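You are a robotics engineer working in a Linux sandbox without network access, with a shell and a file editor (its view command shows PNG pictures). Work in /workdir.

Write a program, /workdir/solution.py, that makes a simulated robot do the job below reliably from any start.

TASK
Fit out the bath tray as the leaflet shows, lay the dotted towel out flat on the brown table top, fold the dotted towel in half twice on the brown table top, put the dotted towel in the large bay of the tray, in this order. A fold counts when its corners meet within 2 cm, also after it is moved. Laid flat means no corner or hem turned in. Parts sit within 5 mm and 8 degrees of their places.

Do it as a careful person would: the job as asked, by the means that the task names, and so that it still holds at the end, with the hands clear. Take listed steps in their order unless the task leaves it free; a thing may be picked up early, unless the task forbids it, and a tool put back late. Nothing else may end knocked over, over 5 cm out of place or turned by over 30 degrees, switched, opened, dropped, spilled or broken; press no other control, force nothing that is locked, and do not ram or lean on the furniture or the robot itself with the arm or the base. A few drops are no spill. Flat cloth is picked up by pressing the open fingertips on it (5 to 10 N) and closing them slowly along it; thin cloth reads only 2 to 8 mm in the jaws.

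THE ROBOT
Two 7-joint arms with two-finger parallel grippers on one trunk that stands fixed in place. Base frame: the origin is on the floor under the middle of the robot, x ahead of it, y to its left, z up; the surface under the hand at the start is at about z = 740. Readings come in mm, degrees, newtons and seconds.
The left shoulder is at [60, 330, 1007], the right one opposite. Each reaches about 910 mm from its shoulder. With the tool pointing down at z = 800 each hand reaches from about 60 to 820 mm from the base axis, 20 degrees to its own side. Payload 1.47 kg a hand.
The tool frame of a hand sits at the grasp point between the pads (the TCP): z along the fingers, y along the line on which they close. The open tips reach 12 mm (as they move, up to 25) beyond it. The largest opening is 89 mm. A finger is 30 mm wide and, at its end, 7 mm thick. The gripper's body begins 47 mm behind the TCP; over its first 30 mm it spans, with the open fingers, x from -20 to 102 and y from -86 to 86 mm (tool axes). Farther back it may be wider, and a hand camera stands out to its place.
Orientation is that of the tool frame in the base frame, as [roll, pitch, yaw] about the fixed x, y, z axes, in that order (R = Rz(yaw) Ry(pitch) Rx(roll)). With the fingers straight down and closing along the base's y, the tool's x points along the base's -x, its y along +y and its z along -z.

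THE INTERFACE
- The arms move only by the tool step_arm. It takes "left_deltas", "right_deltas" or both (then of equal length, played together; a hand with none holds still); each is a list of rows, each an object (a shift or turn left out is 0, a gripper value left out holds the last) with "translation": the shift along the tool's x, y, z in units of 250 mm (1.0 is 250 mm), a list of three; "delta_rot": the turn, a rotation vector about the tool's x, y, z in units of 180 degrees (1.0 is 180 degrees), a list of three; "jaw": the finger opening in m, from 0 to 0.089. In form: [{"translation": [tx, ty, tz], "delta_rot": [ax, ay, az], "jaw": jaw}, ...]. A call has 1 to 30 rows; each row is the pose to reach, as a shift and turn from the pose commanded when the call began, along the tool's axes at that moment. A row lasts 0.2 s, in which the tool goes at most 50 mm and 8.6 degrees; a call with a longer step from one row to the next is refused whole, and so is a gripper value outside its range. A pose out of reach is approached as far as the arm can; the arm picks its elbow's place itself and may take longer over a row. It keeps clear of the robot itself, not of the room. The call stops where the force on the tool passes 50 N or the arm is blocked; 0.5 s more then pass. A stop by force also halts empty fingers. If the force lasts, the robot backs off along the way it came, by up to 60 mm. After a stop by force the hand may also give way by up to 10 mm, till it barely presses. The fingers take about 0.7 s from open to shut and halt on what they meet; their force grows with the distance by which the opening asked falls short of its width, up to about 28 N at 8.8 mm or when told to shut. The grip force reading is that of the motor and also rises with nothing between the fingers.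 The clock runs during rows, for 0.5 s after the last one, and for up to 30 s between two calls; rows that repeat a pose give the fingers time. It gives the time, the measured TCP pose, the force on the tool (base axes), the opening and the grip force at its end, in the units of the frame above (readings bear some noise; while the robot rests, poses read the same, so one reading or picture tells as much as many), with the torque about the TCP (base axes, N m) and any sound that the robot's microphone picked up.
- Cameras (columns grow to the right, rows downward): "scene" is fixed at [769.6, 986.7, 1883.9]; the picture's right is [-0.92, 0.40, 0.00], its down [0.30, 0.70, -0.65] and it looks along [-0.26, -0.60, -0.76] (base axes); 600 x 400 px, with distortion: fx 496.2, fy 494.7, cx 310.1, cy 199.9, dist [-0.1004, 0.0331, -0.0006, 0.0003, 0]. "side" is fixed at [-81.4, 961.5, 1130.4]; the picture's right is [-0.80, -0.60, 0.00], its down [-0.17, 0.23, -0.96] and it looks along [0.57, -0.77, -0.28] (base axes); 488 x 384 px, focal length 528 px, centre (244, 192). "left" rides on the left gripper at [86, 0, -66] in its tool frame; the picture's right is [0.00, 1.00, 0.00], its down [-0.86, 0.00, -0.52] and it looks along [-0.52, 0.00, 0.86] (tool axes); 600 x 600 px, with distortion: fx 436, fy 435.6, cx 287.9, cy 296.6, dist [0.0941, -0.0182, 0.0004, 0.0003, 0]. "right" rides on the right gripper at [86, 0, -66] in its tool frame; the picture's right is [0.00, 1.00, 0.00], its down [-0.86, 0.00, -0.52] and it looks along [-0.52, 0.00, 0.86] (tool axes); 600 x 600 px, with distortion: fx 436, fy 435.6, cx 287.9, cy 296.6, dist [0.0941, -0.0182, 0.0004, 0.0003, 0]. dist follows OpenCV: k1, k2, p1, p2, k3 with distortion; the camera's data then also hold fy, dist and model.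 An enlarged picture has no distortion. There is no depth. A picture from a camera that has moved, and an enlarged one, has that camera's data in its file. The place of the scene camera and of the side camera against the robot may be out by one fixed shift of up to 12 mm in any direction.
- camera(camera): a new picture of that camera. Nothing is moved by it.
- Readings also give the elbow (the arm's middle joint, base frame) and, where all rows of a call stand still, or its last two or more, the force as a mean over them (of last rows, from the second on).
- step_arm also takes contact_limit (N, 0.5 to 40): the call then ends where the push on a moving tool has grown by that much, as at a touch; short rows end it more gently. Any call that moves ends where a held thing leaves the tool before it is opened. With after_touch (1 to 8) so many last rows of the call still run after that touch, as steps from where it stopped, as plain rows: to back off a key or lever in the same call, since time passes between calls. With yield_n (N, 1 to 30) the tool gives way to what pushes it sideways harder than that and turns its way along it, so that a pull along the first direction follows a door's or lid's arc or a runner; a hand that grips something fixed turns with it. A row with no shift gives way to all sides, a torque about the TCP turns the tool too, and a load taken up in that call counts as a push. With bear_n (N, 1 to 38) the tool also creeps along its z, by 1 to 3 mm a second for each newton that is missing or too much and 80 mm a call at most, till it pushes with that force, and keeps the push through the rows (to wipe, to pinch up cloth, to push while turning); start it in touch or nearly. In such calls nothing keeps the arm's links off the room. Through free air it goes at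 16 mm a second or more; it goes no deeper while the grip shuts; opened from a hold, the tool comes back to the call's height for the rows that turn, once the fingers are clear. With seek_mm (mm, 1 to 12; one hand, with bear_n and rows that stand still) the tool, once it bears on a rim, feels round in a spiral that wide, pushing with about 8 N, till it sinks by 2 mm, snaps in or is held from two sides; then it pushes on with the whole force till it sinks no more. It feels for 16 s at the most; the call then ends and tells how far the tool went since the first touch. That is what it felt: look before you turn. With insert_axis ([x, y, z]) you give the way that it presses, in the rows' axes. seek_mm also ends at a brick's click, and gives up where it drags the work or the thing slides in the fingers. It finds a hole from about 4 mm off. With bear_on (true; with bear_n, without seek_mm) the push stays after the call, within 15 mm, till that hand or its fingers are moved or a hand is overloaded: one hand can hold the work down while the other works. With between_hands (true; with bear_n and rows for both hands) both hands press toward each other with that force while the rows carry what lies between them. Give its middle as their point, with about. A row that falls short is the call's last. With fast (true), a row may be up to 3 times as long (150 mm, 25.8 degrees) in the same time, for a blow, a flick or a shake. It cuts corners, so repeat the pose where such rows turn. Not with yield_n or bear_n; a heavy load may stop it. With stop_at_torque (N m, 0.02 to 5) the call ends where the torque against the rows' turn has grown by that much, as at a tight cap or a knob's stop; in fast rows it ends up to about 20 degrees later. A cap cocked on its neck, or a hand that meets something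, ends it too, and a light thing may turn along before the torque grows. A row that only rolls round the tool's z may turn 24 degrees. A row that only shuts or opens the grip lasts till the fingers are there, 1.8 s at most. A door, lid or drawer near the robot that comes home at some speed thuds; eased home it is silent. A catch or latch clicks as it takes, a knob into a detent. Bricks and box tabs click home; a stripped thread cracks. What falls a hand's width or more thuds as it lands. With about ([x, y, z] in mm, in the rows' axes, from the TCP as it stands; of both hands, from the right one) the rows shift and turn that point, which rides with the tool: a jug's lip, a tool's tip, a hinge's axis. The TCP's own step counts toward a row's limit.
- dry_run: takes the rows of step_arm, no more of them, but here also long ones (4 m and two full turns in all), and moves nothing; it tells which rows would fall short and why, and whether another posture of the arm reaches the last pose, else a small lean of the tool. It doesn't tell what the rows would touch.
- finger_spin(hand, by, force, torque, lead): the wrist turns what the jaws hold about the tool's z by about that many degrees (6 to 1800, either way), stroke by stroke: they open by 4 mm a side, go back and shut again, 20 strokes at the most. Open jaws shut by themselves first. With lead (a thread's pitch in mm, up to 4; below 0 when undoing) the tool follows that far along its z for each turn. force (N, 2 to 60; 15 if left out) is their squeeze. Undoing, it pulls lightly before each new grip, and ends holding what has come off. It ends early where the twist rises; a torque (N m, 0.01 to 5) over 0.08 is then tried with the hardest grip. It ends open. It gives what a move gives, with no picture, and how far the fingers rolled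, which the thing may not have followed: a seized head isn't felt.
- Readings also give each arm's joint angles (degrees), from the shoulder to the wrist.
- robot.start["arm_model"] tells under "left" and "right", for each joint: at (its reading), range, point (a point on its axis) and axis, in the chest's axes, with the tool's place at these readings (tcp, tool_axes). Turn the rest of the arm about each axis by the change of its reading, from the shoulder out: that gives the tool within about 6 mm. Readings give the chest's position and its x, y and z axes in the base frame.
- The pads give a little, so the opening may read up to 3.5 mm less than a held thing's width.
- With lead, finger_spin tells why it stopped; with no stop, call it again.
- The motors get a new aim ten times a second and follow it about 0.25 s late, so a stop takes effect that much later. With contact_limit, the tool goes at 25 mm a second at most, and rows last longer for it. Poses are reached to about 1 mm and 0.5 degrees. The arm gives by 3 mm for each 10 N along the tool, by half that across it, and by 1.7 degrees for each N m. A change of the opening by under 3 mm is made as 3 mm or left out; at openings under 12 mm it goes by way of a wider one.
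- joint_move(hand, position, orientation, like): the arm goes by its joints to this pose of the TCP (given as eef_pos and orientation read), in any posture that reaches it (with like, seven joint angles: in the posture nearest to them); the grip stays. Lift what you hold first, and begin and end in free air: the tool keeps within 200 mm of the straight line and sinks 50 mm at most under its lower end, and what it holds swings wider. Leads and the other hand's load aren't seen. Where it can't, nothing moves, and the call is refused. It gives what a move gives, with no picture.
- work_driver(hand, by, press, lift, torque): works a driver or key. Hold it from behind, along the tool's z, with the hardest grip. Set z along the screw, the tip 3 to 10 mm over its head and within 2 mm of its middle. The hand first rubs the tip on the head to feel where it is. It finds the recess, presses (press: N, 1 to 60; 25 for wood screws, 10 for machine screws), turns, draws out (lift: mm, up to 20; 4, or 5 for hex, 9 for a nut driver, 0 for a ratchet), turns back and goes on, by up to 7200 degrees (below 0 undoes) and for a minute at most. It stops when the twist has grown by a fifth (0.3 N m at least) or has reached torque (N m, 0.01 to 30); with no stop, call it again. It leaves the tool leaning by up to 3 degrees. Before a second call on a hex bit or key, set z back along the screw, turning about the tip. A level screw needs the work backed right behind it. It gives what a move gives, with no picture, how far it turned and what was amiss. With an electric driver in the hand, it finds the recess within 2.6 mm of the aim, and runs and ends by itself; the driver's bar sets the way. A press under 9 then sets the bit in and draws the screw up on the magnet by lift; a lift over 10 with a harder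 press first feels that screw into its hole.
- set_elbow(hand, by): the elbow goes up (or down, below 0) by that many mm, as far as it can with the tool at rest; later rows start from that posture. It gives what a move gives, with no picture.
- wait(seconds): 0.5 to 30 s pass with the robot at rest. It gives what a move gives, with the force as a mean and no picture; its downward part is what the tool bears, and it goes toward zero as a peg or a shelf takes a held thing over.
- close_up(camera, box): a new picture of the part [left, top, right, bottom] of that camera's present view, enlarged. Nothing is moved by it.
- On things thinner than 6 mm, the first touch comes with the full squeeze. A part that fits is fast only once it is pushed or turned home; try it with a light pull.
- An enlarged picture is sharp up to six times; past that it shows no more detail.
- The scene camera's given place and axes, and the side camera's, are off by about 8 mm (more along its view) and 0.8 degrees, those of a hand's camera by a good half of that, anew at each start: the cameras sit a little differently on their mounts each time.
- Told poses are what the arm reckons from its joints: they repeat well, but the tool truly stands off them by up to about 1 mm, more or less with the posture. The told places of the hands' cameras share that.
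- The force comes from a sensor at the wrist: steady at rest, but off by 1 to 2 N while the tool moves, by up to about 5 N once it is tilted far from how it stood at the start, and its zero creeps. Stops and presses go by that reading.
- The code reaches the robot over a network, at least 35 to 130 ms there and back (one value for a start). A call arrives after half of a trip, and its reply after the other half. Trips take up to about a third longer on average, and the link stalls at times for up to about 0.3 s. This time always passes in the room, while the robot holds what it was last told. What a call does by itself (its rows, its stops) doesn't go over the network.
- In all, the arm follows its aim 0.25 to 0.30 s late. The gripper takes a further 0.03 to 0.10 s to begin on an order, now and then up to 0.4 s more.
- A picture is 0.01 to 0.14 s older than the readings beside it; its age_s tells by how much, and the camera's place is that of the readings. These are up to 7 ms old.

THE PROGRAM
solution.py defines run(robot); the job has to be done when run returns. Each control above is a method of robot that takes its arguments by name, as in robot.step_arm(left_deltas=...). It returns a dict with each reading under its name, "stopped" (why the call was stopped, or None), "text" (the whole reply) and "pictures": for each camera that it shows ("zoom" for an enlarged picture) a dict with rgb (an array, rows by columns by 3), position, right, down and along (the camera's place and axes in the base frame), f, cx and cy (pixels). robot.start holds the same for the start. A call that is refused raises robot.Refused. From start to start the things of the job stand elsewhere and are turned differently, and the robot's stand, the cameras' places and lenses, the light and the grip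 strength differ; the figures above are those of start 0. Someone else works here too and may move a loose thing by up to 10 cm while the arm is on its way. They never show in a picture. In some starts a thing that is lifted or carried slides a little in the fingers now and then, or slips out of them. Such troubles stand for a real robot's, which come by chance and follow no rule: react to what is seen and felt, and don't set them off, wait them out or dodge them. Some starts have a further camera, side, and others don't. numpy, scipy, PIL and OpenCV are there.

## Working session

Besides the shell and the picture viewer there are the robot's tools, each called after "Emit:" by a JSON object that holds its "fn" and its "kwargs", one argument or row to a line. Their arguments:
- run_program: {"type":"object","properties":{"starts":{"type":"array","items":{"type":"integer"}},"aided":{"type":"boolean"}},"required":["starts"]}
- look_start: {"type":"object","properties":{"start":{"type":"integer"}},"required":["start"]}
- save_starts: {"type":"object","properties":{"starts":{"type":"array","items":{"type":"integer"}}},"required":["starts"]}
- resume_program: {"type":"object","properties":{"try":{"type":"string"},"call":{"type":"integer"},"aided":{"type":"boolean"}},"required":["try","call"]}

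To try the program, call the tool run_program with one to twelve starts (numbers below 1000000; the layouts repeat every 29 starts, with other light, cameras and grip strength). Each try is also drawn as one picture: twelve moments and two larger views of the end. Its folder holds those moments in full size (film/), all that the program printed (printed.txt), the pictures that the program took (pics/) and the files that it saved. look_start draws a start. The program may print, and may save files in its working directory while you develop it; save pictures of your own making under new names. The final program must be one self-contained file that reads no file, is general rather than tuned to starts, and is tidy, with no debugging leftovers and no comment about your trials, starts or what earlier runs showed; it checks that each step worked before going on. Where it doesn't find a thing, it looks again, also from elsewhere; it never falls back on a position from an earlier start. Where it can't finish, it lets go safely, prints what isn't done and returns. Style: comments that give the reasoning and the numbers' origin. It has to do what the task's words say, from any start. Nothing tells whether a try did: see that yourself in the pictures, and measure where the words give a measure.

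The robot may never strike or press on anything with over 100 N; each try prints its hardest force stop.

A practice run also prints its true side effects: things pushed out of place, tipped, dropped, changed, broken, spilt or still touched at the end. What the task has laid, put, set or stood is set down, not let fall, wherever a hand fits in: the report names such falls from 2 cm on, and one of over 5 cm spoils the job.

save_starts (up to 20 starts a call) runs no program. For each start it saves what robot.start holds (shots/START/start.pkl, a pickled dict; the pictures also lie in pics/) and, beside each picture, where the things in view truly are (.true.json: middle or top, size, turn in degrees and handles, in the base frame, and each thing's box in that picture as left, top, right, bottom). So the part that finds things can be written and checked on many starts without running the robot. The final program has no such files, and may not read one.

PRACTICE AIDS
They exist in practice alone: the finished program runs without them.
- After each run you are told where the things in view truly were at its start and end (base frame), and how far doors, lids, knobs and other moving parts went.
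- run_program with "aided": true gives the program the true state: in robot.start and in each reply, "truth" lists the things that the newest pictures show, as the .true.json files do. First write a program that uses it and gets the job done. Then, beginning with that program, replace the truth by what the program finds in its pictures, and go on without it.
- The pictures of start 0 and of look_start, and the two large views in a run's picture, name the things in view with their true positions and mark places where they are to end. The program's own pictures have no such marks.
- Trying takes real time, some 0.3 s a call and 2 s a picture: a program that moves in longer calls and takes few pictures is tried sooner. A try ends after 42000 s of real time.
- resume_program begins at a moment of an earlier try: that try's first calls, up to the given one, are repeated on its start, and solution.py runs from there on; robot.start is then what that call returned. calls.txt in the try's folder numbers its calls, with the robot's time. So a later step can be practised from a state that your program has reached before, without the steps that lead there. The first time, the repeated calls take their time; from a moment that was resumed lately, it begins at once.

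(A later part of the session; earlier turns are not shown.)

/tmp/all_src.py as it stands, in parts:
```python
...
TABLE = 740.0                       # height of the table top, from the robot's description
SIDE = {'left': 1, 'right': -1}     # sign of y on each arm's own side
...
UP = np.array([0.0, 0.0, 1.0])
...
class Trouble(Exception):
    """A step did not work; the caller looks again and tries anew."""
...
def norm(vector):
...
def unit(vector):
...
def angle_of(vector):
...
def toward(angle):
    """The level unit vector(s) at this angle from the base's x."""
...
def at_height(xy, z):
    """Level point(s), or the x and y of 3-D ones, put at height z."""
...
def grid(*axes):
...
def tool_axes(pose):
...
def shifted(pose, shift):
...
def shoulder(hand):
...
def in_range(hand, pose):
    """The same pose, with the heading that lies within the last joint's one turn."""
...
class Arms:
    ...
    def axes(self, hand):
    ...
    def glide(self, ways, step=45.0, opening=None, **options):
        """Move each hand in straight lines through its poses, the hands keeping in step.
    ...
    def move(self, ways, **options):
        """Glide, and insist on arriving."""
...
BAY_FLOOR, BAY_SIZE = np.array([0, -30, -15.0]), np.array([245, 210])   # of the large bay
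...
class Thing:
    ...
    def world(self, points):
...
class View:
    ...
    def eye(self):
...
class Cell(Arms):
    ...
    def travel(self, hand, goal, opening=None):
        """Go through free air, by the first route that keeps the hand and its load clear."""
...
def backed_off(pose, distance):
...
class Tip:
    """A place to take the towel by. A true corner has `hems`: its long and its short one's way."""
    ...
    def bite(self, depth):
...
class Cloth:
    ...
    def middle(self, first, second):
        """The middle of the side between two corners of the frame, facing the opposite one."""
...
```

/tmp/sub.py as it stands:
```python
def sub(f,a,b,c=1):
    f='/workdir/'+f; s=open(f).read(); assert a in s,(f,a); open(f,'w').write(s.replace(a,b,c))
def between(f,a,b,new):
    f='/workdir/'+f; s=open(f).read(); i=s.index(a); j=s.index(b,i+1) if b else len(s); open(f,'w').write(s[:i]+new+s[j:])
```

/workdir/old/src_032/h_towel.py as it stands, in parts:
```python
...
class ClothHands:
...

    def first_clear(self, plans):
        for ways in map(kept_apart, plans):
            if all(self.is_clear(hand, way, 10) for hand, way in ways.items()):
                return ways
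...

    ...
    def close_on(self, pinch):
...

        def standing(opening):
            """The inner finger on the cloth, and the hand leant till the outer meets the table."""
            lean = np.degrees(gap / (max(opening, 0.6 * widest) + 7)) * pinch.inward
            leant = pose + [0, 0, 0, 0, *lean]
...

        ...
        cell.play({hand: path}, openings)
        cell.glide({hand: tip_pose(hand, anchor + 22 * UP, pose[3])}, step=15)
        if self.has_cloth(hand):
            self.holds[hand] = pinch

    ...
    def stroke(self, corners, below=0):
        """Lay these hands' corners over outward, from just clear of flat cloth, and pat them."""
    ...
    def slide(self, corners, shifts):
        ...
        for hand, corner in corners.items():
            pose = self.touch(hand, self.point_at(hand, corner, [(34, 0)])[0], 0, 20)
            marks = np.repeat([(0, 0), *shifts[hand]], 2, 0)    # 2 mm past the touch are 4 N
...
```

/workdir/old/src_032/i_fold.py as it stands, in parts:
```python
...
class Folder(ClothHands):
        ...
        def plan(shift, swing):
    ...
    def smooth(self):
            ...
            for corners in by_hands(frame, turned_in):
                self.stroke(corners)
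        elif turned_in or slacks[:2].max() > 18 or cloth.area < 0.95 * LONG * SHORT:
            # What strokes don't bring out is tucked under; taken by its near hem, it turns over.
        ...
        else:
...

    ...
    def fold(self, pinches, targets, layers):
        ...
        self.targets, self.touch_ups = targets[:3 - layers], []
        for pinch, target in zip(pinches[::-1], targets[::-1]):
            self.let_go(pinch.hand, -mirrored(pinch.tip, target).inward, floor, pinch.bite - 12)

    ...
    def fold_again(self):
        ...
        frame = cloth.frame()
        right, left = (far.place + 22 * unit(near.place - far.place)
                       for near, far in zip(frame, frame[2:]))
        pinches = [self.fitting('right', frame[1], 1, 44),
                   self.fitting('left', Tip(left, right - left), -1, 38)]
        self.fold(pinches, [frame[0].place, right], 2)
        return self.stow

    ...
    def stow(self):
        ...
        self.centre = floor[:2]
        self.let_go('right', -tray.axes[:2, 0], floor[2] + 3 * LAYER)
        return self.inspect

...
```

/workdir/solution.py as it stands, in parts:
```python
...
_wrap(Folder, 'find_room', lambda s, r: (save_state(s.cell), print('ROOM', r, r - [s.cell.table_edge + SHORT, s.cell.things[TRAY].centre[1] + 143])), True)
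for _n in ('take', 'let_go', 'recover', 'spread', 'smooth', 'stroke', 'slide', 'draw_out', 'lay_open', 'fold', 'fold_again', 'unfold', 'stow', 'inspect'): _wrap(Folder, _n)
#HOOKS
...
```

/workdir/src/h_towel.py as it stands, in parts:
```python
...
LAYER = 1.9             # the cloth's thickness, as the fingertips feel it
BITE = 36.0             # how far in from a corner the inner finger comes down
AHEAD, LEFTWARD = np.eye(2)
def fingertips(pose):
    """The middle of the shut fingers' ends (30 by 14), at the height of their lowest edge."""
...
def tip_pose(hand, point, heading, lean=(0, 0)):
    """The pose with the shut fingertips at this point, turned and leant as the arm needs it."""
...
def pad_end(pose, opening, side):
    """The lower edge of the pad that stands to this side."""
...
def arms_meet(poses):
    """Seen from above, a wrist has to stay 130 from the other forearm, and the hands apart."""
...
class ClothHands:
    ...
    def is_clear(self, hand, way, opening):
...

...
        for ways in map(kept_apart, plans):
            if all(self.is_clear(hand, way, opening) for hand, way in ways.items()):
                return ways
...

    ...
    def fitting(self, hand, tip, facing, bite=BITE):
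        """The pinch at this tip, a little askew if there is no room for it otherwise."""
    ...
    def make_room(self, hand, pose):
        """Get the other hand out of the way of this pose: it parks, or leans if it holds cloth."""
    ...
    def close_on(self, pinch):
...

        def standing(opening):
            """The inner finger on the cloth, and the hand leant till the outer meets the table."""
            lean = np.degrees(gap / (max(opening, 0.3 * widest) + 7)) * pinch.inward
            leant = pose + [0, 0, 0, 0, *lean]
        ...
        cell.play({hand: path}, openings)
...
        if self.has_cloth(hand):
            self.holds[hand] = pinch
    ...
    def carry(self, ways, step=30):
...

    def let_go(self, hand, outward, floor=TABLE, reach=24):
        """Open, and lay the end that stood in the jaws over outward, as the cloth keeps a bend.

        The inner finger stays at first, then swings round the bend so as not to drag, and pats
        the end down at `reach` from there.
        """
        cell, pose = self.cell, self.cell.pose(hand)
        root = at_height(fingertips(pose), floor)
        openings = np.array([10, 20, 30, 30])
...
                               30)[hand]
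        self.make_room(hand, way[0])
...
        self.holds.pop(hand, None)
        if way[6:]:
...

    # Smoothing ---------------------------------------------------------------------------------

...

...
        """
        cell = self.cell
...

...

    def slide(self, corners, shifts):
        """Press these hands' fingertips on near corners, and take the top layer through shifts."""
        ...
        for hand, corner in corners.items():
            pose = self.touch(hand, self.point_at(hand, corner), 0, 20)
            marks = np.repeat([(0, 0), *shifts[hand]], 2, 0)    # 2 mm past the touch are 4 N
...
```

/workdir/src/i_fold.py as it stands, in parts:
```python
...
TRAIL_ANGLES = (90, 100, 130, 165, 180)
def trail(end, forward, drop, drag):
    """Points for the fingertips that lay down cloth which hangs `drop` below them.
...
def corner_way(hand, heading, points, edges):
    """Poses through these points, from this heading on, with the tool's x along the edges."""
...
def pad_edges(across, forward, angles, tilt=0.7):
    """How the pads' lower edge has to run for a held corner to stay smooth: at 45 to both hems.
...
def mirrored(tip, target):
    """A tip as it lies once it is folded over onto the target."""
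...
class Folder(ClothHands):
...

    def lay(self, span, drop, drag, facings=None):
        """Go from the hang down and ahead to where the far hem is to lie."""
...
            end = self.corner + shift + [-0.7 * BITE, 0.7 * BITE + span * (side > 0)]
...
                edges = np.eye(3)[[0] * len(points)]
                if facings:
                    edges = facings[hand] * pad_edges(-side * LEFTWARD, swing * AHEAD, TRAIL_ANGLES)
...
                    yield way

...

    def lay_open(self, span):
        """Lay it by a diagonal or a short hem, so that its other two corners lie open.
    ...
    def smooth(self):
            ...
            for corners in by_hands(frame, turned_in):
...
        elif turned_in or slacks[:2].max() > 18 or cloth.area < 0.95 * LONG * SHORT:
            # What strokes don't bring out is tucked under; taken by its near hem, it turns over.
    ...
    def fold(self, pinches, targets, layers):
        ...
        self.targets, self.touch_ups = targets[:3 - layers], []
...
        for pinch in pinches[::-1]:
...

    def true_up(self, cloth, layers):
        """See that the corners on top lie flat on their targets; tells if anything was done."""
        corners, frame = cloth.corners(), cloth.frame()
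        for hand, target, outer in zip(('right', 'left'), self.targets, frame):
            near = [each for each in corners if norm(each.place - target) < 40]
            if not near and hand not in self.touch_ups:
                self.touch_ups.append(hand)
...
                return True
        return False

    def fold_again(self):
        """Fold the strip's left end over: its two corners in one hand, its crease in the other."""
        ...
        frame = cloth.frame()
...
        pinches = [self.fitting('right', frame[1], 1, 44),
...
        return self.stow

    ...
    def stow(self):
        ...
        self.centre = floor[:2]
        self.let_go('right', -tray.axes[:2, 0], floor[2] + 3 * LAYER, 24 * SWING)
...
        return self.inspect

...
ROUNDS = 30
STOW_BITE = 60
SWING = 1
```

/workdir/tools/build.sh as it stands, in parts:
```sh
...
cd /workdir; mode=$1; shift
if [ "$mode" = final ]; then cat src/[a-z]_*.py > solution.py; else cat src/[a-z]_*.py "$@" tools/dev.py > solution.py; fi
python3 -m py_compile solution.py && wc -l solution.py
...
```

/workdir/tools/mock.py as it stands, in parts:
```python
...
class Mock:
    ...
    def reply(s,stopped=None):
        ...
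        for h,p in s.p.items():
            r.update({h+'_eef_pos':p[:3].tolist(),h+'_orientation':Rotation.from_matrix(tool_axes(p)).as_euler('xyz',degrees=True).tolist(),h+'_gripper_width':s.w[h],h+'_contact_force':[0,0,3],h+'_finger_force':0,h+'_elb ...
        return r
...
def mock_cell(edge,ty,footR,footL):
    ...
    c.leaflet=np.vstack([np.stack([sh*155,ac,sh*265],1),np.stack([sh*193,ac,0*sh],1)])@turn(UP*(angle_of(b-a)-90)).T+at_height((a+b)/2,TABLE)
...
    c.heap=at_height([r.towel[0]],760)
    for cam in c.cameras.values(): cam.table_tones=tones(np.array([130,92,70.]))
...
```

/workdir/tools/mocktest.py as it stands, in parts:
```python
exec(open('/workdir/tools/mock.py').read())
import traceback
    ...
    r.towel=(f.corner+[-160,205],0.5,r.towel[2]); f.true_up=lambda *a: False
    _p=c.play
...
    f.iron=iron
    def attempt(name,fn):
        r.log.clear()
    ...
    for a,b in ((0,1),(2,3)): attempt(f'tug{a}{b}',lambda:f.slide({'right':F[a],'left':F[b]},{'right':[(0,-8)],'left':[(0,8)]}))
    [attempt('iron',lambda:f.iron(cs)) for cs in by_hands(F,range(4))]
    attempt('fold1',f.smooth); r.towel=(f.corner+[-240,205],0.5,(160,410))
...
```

View /tmp/v/a.png

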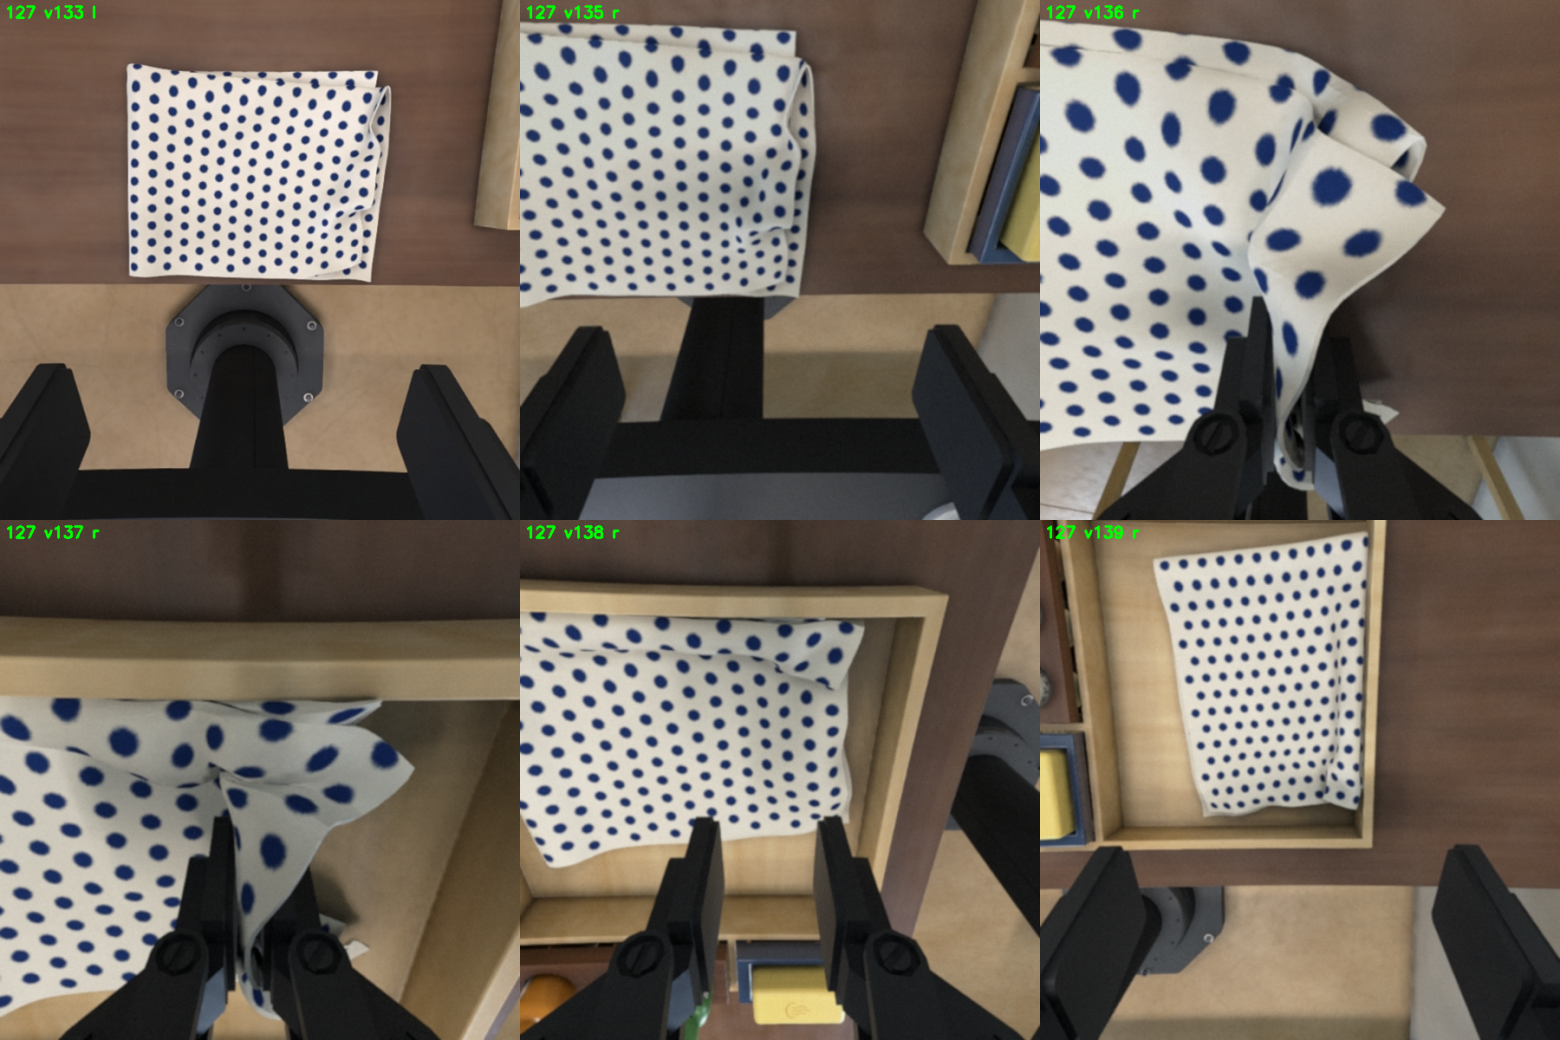

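```bash
cd /workdir; cat > /tmp/e3.py <<'EOF'
exec(open('/workdir/tools/sub.py').read())
f='src/h_towel.py'
sub(f,'max(opening, 0.6 * widest)','max(opening, 0.3 * widest)')
sub(f,'''        cell.glide({hand: tip_pose(hand, anchor + 22 * UP, pose[3])}, step=15)
''','''        # Lifting straight up would drag the towel along.
        cell.glide({hand: tip_pose(hand, anchor + [*12 * pinch.inward, 22], pose[3])}, step=15)
''')
between(f,'    def let_go','    def slide','''    def let_go(self, hand, outward, floor=TABLE, reach=24):
        """Open, and lay the end that stood in the jaws over outward, as the cloth keeps a bend.

        The inner finger stays at first, then swings round the bend so as not to drag, and pats
        the end down at `reach` from there.
        """
        cell, pose = self.cell, self.cell.pose(hand)
        root = at_height(fingertips(pose), floor)
        openings = np.array([10, 20, 30, 30])
        marks = [(0, 7), *zip(openings / 2, [8] * 4), (15, 18),
                 *zip(15 + reach * np.array([0.6, 0.9, 1]), (18, 10, 0))]
        points = [root + [*out * outward, rise] for out, rise in marks]
        # Close to the leaflet the hand leans away from it, and at worst leaves the swing out.
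        way = self.first_clear(({hand: [tip_pose(hand, point, pose[3], (lean, 0))
                                        for point in points[:count]]}
                                for count in (9 if reach else 6, 6) for lean in (0, 10, 20, 30)),
                               30)[hand]
        self.make_room(hand, way[0])
        if norm(pose - way[0]) > 4:
            cell.glide({hand: way[0]})
        cell.play({hand: way[1:5]}, openings)
        self.holds.pop(hand, None)
        if way[6:]:
            cell.glide({hand: way[5:]}, step=6, contact_limit=5)
        cell.move({hand: [backed_off(cell.pose(hand), 40), backed_off(way[3], 100)]})

    # Smoothing ---------------------------------------------------------------------------------

    def iron(self, edges, top=TABLE + LAYER, depth=55):
        """Flatten what is curled or turned over at these hands' edges, whose top is that high.

        It is a pinch played backward: the inner finger holds the cloth down `depth` in, while
        the outer one skims outward, rising a little to lift a hook over, and pats the very edge.
        """
        cell = self.cell
        ahead = np.r_[depth - 20, depth - 20, np.linspace(depth - 20, 2, int(depth / 8)), 2, 2, 2]
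        openings = depth - 7 - ahead        # the finger's end is 7 thick
        heights = np.interp(ahead, (2, 11, 23, 40), (2, 5, 3.5, 3))
        heights[-2:] = -4

        def way(hand, edge, facing, tilt):
            pin = at_height(edge.bite(depth), top - 2.5)
            heading = in_range(hand, [*pin, angle_of(edge.inward) + 90 * facing, 0, 0])[3]
            upright = tip_pose(hand, at_height(edge.bite(depth / 2), top), heading,
                               tilt * toward(heading))
            poses = []
            for opening, height in zip(np.r_[openings[0], openings[:-1]], np.r_[3, heights[:-1]]):
                lean = min((height + 1) / (opening + 7), 0.14)
                pose = upright.copy()
                pose[4:] -= (np.degrees(lean) + upright[4:] @ edge.inward) * edge.inward
                lift = 7 * max(lean, 0) + 15 * abs(tool_axes(pose)[2, 0])
                poses.append(shifted(pose, pin + lift * UP - pad_end(pose, opening, edge.inward)))
            return [shifted(poses[0], 7 * UP), *poses, shifted(poses[-1], 15 * UP)]

        ways = {}
        for hand, edge in edges.items():
            options = [way(hand, edge, facing, tilt) for tilt in (0, 8, -8) for facing in (1, -1)]
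            options.sort(key=lambda each: 20 * norm(each[-1][4:]) + abs(each[0] - cell.pose(hand))[3])
            clear = [each for each in options if self.is_clear(hand, each[::len(each) - 2], depth - 9)]
            if clear:
                ways[hand] = clear[0]
        together = len(ways) == 2 and not arms_meet({hand: way[0] for hand, way in ways.items()})
        for group in [ways] if together else [{hand: ways[hand]} for hand in ways]:
            for hand, poses in group.items():
                self.make_room(hand, poses[0])
                cell.travel(hand, shifted(poses[0], 45 * UP), openings[0])
            cell.move({hand: poses[0] for hand, poses in group.items()}, step=25)
            cell.play(group, np.r_[openings[0], openings, openings[-1]])
            cell.move({hand: shifted(poses[-1], 80 * UP) for hand, poses in group.items()})

    def point_at(self, hand, corner):
        """Bring the shut fingers over the cloth inside a corner; gives the pose that is on it."""
        cell, point = self.cell, at_height(corner.bite(34), TABLE)
        for spin, lean in itertools.product((90, 135, 45, 0), (0, 12, 24)):
            headings = [in_range(hand, [*point, heading, 0, 0])[3]
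                        for heading in angle_of(corner.inward) + spin + np.array([0, 180])]
            for heading in sorted(headings, key=lambda heading: abs(heading - cell.pose(hand)[3])):
                pose = tip_pose(hand, point, heading, -lean * corner.inward)
                if self.is_clear(hand, [pose], 25):
                    self.make_room(hand, pose)
                    cell.travel(hand, shifted(pose, 60 * UP), 0)
                    return pose
        raise Trouble(f'the {hand} hand cannot get at a corner')

''')
sub(f,"self.point_at(hand, corner, [(34, 0)])[0]","self.point_at(hand, corner)")
sub(f,'''    def first_clear(self, plans):
        for ways in map(kept_apart, plans):
            if all(self.is_clear(hand, way, 10) for''','''    def first_clear(self, plans, opening=10):
        for ways in map(kept_apart, plans):
            if all(self.is_clear(hand, way, opening) for''')
f='src/i_fold.py'
between(f,'    def lay(self','    def lay_open','''    def lay(self, span, drop, drag, facings=None):
        """Go from the hang down and ahead to where the far hem is to lie."""
        def ways(hand, shift):
            side = SIDE[hand]
            end = self.corner + shift + [-0.7 * BITE, 0.7 * BITE + span * (side > 0)]
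            # Dragging draws the near hem out; the hands keep 180 from the robot's middle.
            points = trail(end, AHEAD, drop, min(drag, end[0] - drop - 205))
            for swing, lean in itertools.product((1, 0.6), (0, 12, 24)):    # away from the leaflet
                edges = np.eye(3)[[0] * len(points)]
                if facings:
                    edges = facings[hand] * pad_edges(-side * LEFTWARD, swing * AHEAD, TRAIL_ANGLES)
                way = corner_way(hand, 180 * side, points, edges)
                way[2:] = [tip_pose(hand, point, pose[3], pose[4:] + lean * AHEAD)
                           for point, pose in zip(points[2:], way[2:])]
                if self.is_clear(hand, way, 14):
                    yield way

        shifts = ([0, 0], [-8, 10], [10, -10], [-16, 25], [30, 0], [-30, 45], [-45, 70])
        plans = ({hand: next(ways(hand, shift), None) for hand in SIDE} for shift in shifts)
        self.carry(self.first_clear(plan for plan in plans if all(plan.values())), 35)

''')
sub(f,'''                self.stroke(corners)
''','''                self.iron(corners, depth=np.clip(40 + 2 * max(
                    corner.missing for corner in corners.values()), 55, 95))
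''')
between(f,'''        for pinch, target in zip(pinches[::-1], targets[::-1]):''','    def fold_again','''        ends = {pinch.hand: mirrored(pinch.tip, target) for pinch, target in zip(pinches, targets)}
        for pinch in pinches[::-1]:
            self.let_go(pinch.hand, -ends[pinch.hand].inward, floor, SWING * (pinch.bite - 12))
        self.iron(ends, floor + layers * LAYER, pinches[0].bite + 28)

    def true_up(self, cloth, layers):
        """See that the corners on top lie flat on their targets; tells if anything was done."""
        corners, frame = cloth.corners(), cloth.frame()
        for hand, target, outer in zip(('right', 'left'), self.targets, frame):
            near = [each for each in corners if norm(each.place - target) < 40]
            if not near and hand not in self.touch_ups:
                self.touch_ups.append(hand)
                self.iron({hand: outer}, TABLE + 2 * layers * LAYER, 90)
                return True
        return False

''')
sub(f,'''        right, left = (far.place + 22 * unit(near.place - far.place)
                       for near, far in zip(frame, frame[2:]))
        pinches = [self.fitting('right', frame[1], 1, 44),
                   self.fitting('left', Tip(left, right - left), -1, 38)]
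        self.fold(pinches, [frame[0].place, right], 2)
''','''        # The crease stands up as a loop and so seems displaced; the corners tell where it is.
        right, left = frame[0].place, frame[1].place
        along, across = unit(right - left), toward(angle_of(right - left) + 90)
        pinches = [self.fitting('right', frame[1], 1, 44),
                   self.fitting('left', Tip(left + 140 * across, along), -1, 38)]
        self.fold(pinches, [right - 3 * along, right + 145 * across - 3 * along], 2)
''')
sub(f,'''floor[2] + 3 * LAYER)
''','''floor[2] + 3 * LAYER, 24 * SWING)
        end = Tip(tray.world(BAY_FLOOR - [103, 0, 0])[:2], tray.axes[:2, 0])
        self.iron({'right': end}, floor[2] + 4 * LAYER, 90)
''')
sub(f,'STOW_BITE = 60','STOW_BITE = 60\nSWING = 1')
sub('tools/dev.py',"'stroke'","'iron'")
sub('tools/mocktest.py',"attempt('stroke',lambda:f.stroke(cs))","attempt('iron',lambda:f.iron(cs))")
sub('tools/mocktest.py',"    def attempt","""    _p=c.play
    def play(paths,op,**k):
        if sys._getframe(1).f_code.co_name=='iron': r.ironed+=len(paths)
        return _p(paths,op,**k)
    c.play=play; _i=f.iron
    def iron(e,*a,**k):
        r.ironed=0; _i(e,*a,**k)
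        if r.ironed<len(e): r.log.append(f'call - ironed {r.ironed}/{len(e)}')
    f.iron=iron
    def attempt""")
sub('tools/mock.py',"h+'_finger_force':0,","h+'_finger_force':0,h+'_elbow':(shoulder(h)+[0,0,297]).tolist(),")
sub('tools/mock.py',"    c.heap=at_height","    c.walls=np.vstack([grid([edge+700], np.arange(ty-513, 800, 40), range(740,1400,40)),grid(np.arange(100, edge+700, 40), [ty-513], range(740,1400,40))])\n    c.heap=at_height")
EOF
python /tmp/e3.py; (timeout 560 python tools/mocktest.py 0 2 3 4 9 > /tmp/m1.txt 2>&1 & timeout 560 python tools/mocktest.py 10 16 22 26 6 > /tmp/m2.txt 2>&1; wait); cat /tmp/m1.txt /tmp/m2.txt | cut -c1-200
```

```text
## 0 (295.0, -107.0) [626. -42.] [11. 65.] cpu 2.8 
    fold2 call 173 hands 7 [446. 339. 762. 180.   0.   0.] [345. 316. 792.  44.  -0.  24.] {'left': 16.0, 'right': 2.5}
    fold2 call 174 hands 0 [446. 323. 774. 180.  -0.  -0.] [345. 316. 792.  44.  -0.  24.] {'left': 2.5, 'right': 2.5} sim 457 cpu 21
## 2 (195.0, -107.0) [556. -12.] [41. 95.] cpu 2.1 
    fold2 call 168 arms 83 [ 380.  540. 1020.  251.    0.   -0.] [247. 380. 906.  45.   2.   8.]
    fold2 call 169 arms 81 [ 380.  540. 1020.  251.    0.   -0.] [247. 381. 866.  45.   2.   7.]
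    stow call 198 hands 0 [382.  33. 859. 182.  -0.   2.] [260.  -9. 892. -50.   2.   2.] {'left': 63.0, 'right': 89.0} sim 471 cpu 22
## 3 (345.0, -207.0) [ 676. -112.] [11. 95.] cpu 2.0 
    fold2 call 169 hands 5 [496. 267. 762. 180.   0.   0.] [393. 246. 792.  38.  -0.  21.] {'left': 10.666666666666671, 'right': 2.5}
    fold2 call 170 hands 0 [496. 253. 774. 180.   0.  -0.] [393. 246. 792.  38.  -0.  21.] {'left': 2.5, 'right': 2.5} sim 467 cpu 21
## 4 (395.0, -257.0) [ 726. -132.] [ 11. 125.] cpu 2.2 
    fold2 call 169 hands 6 [546. 241. 762. 180.   0.   0.] [441. 224. 791.  34.  -0.  21.] {'left': 2.5, 'right': 2.5}
    fold2 call 170 hands 1 [546. 233. 774. 180.   0.   0.] [441. 224. 791.  34.  -0.  21.] {'left': 2.5, 'right': 2.5} sim 465 cpu 22
## 9 (395.0, -157.0) [720. -72.] [ 5. 85.] cpu 2.5 
    fold2 call 173 hands 5 [540. 293. 774. 180.  -0.   0.] [436. 284. 789.  37.   2.  24.] {'left': 2.5, 'right': 2.5}
    fold2 call 177 hands 7 [547. -39. 776. 182.   0.  -0.] [434. -47. 779. -45.   0.  24.] {'left': 20.0, 'right': 2.5} sim 466 cpu 22
## 10 (245.0, -257.0) [ 576. -192.] [11. 65.] cpu 2.4 
    fold2 call 171 hands 6 [396. 200. 761. 180.   0.   0.] [295. 169. 792.  43.   0.  18.] {'left': 37.333333333333336, 'right': 2.5}
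    fold2 call 172 hands 0 [396. 173. 774. 180.   0.   0.] [295. 169. 792.  43.   0.  18.] {'left': 2.5, 'right': 2.5}
    stow call 192 hands 4 [ 402. -147.  859.  182.   -0.    2.] [ 279. -187.  888.  -45.    2.    2.] {'left': 63.0, 'right': 89.0} sim 482 cpu 22
## 16 (245.0, -157.0) [ 570. -102.] [ 5. 55.] cpu 2.0 
    spread360 call 23 arms 100 [545. 367. 771. 180.   0. -36.] [ 258.  298.  904. -135.    0.    0.]
    spread360 call 24 arms 100 [545. 367. 771. 180.   0. -36.] [ 258.  298.  904. -135.    0.    0.]
    fold2 call 180 hands 8 [390. 287. 761. 180.   0.   0.] [289. 258. 792.  45.  -0.  21.] {'left': 32.0, 'right': 2.5}
    fold2 call 181 hands 0 [390. 263. 774. 180.   0.   0.] [289. 258. 792.  45.  -0.  21.] {'left': 2.5, 'right': 2.5}
    stow call 201 hands 4 [396. -57. 859. 182.  -0.   2.] [273. -96. 888. -45.   2.   2.] {'left': 63.0, 'right': 89.0} sim 485 cpu 21
## 22 (395.0, -307.0) [ 726. -152.] [ 11. 155.] cpu 2.2 
    fold2 call 169 hands 6 [546. 227. 762. 180.   0.   0.] [441. 205. 791.  33.  -0.  18.] {'left': 10.666666666666671, 'right': 2.5}
    fold2 call 170 hands 2 [546. 213. 774. 180.   0.   0.] [441. 205. 791.  33.  -0.  18.] {'left': 2.5, 'right': 2.5} sim 471 cpu 21
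## 26 (295.0, -207.0) [ 626. -122.] [11. 85.] cpu 1.9 
    fold2 call 169 hands 6 [446. 262. 762. 180.   0.  -0.] [345. 237. 792.  42.   0.  21.] {'left': 21.333333333333336, 'right': 2.5}
    fold2 call 170 hands 0 [446. 243. 774. 180.   0.  -0.] [345. 237. 792.  42.   0.  21.] {'left': 2.5, 'right': 2.5}
    stow call 190 hands 6 [452. -77. 859. 182.  -0.   2.] [ 323. -123.  872.  -50.    2.    2.] {'left': 63.0, 'right': 89.0} sim 462 cpu 20
```

```bash
cd /workdir; ls; ls src tools exp; wc -l src/*.py
```

```text
__pycache__
exp
old
pics
runs
shots
solution.py
src
start0
tools
exp:
b1.py
e2.py
e3.py
elb.py
h_towel_old.txt
k1.py
k2.py
lib0.py
lib1.py
quick.py
r.py
r1.py
r2.py
r3.py
r4.py
r5.py
r6.py
r7.py
r8.py
t1.py
t2.py
tlib.py

src:
a_rig.py
b_models.py
c_vision.py
d_scene.py
e_cell.py
f_parts.py
g_cloth.py
h_towel.py
i_fold.py
z_run.py

tools:
brief.py
build.sh
calt.py
cc.py
ctops.py
cview.py
dev.py
dg.sh
exat.py
fs.py
fv.py
jaws.py
layouts.pkl
mock.py
mocktest.py
part.sh
pinches.py
rct.py
rk.py
rooms.pkl
rooms.py
seekt.py
sheet.py
sub.py
sum.sh
tops.py
tw.py
vload.py
vs.py
zs.py
   228 src/a_rig.py
   165 src/b_models.py
   249 src/c_vision.py
   112 src/d_scene.py
   375 src/e_cell.py
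   354 src/f_parts.py
   167 src/g_cloth.py
   324 src/h_towel.py
   405 src/i_fold.py
    11 src/z_run.py
  2390 total
```

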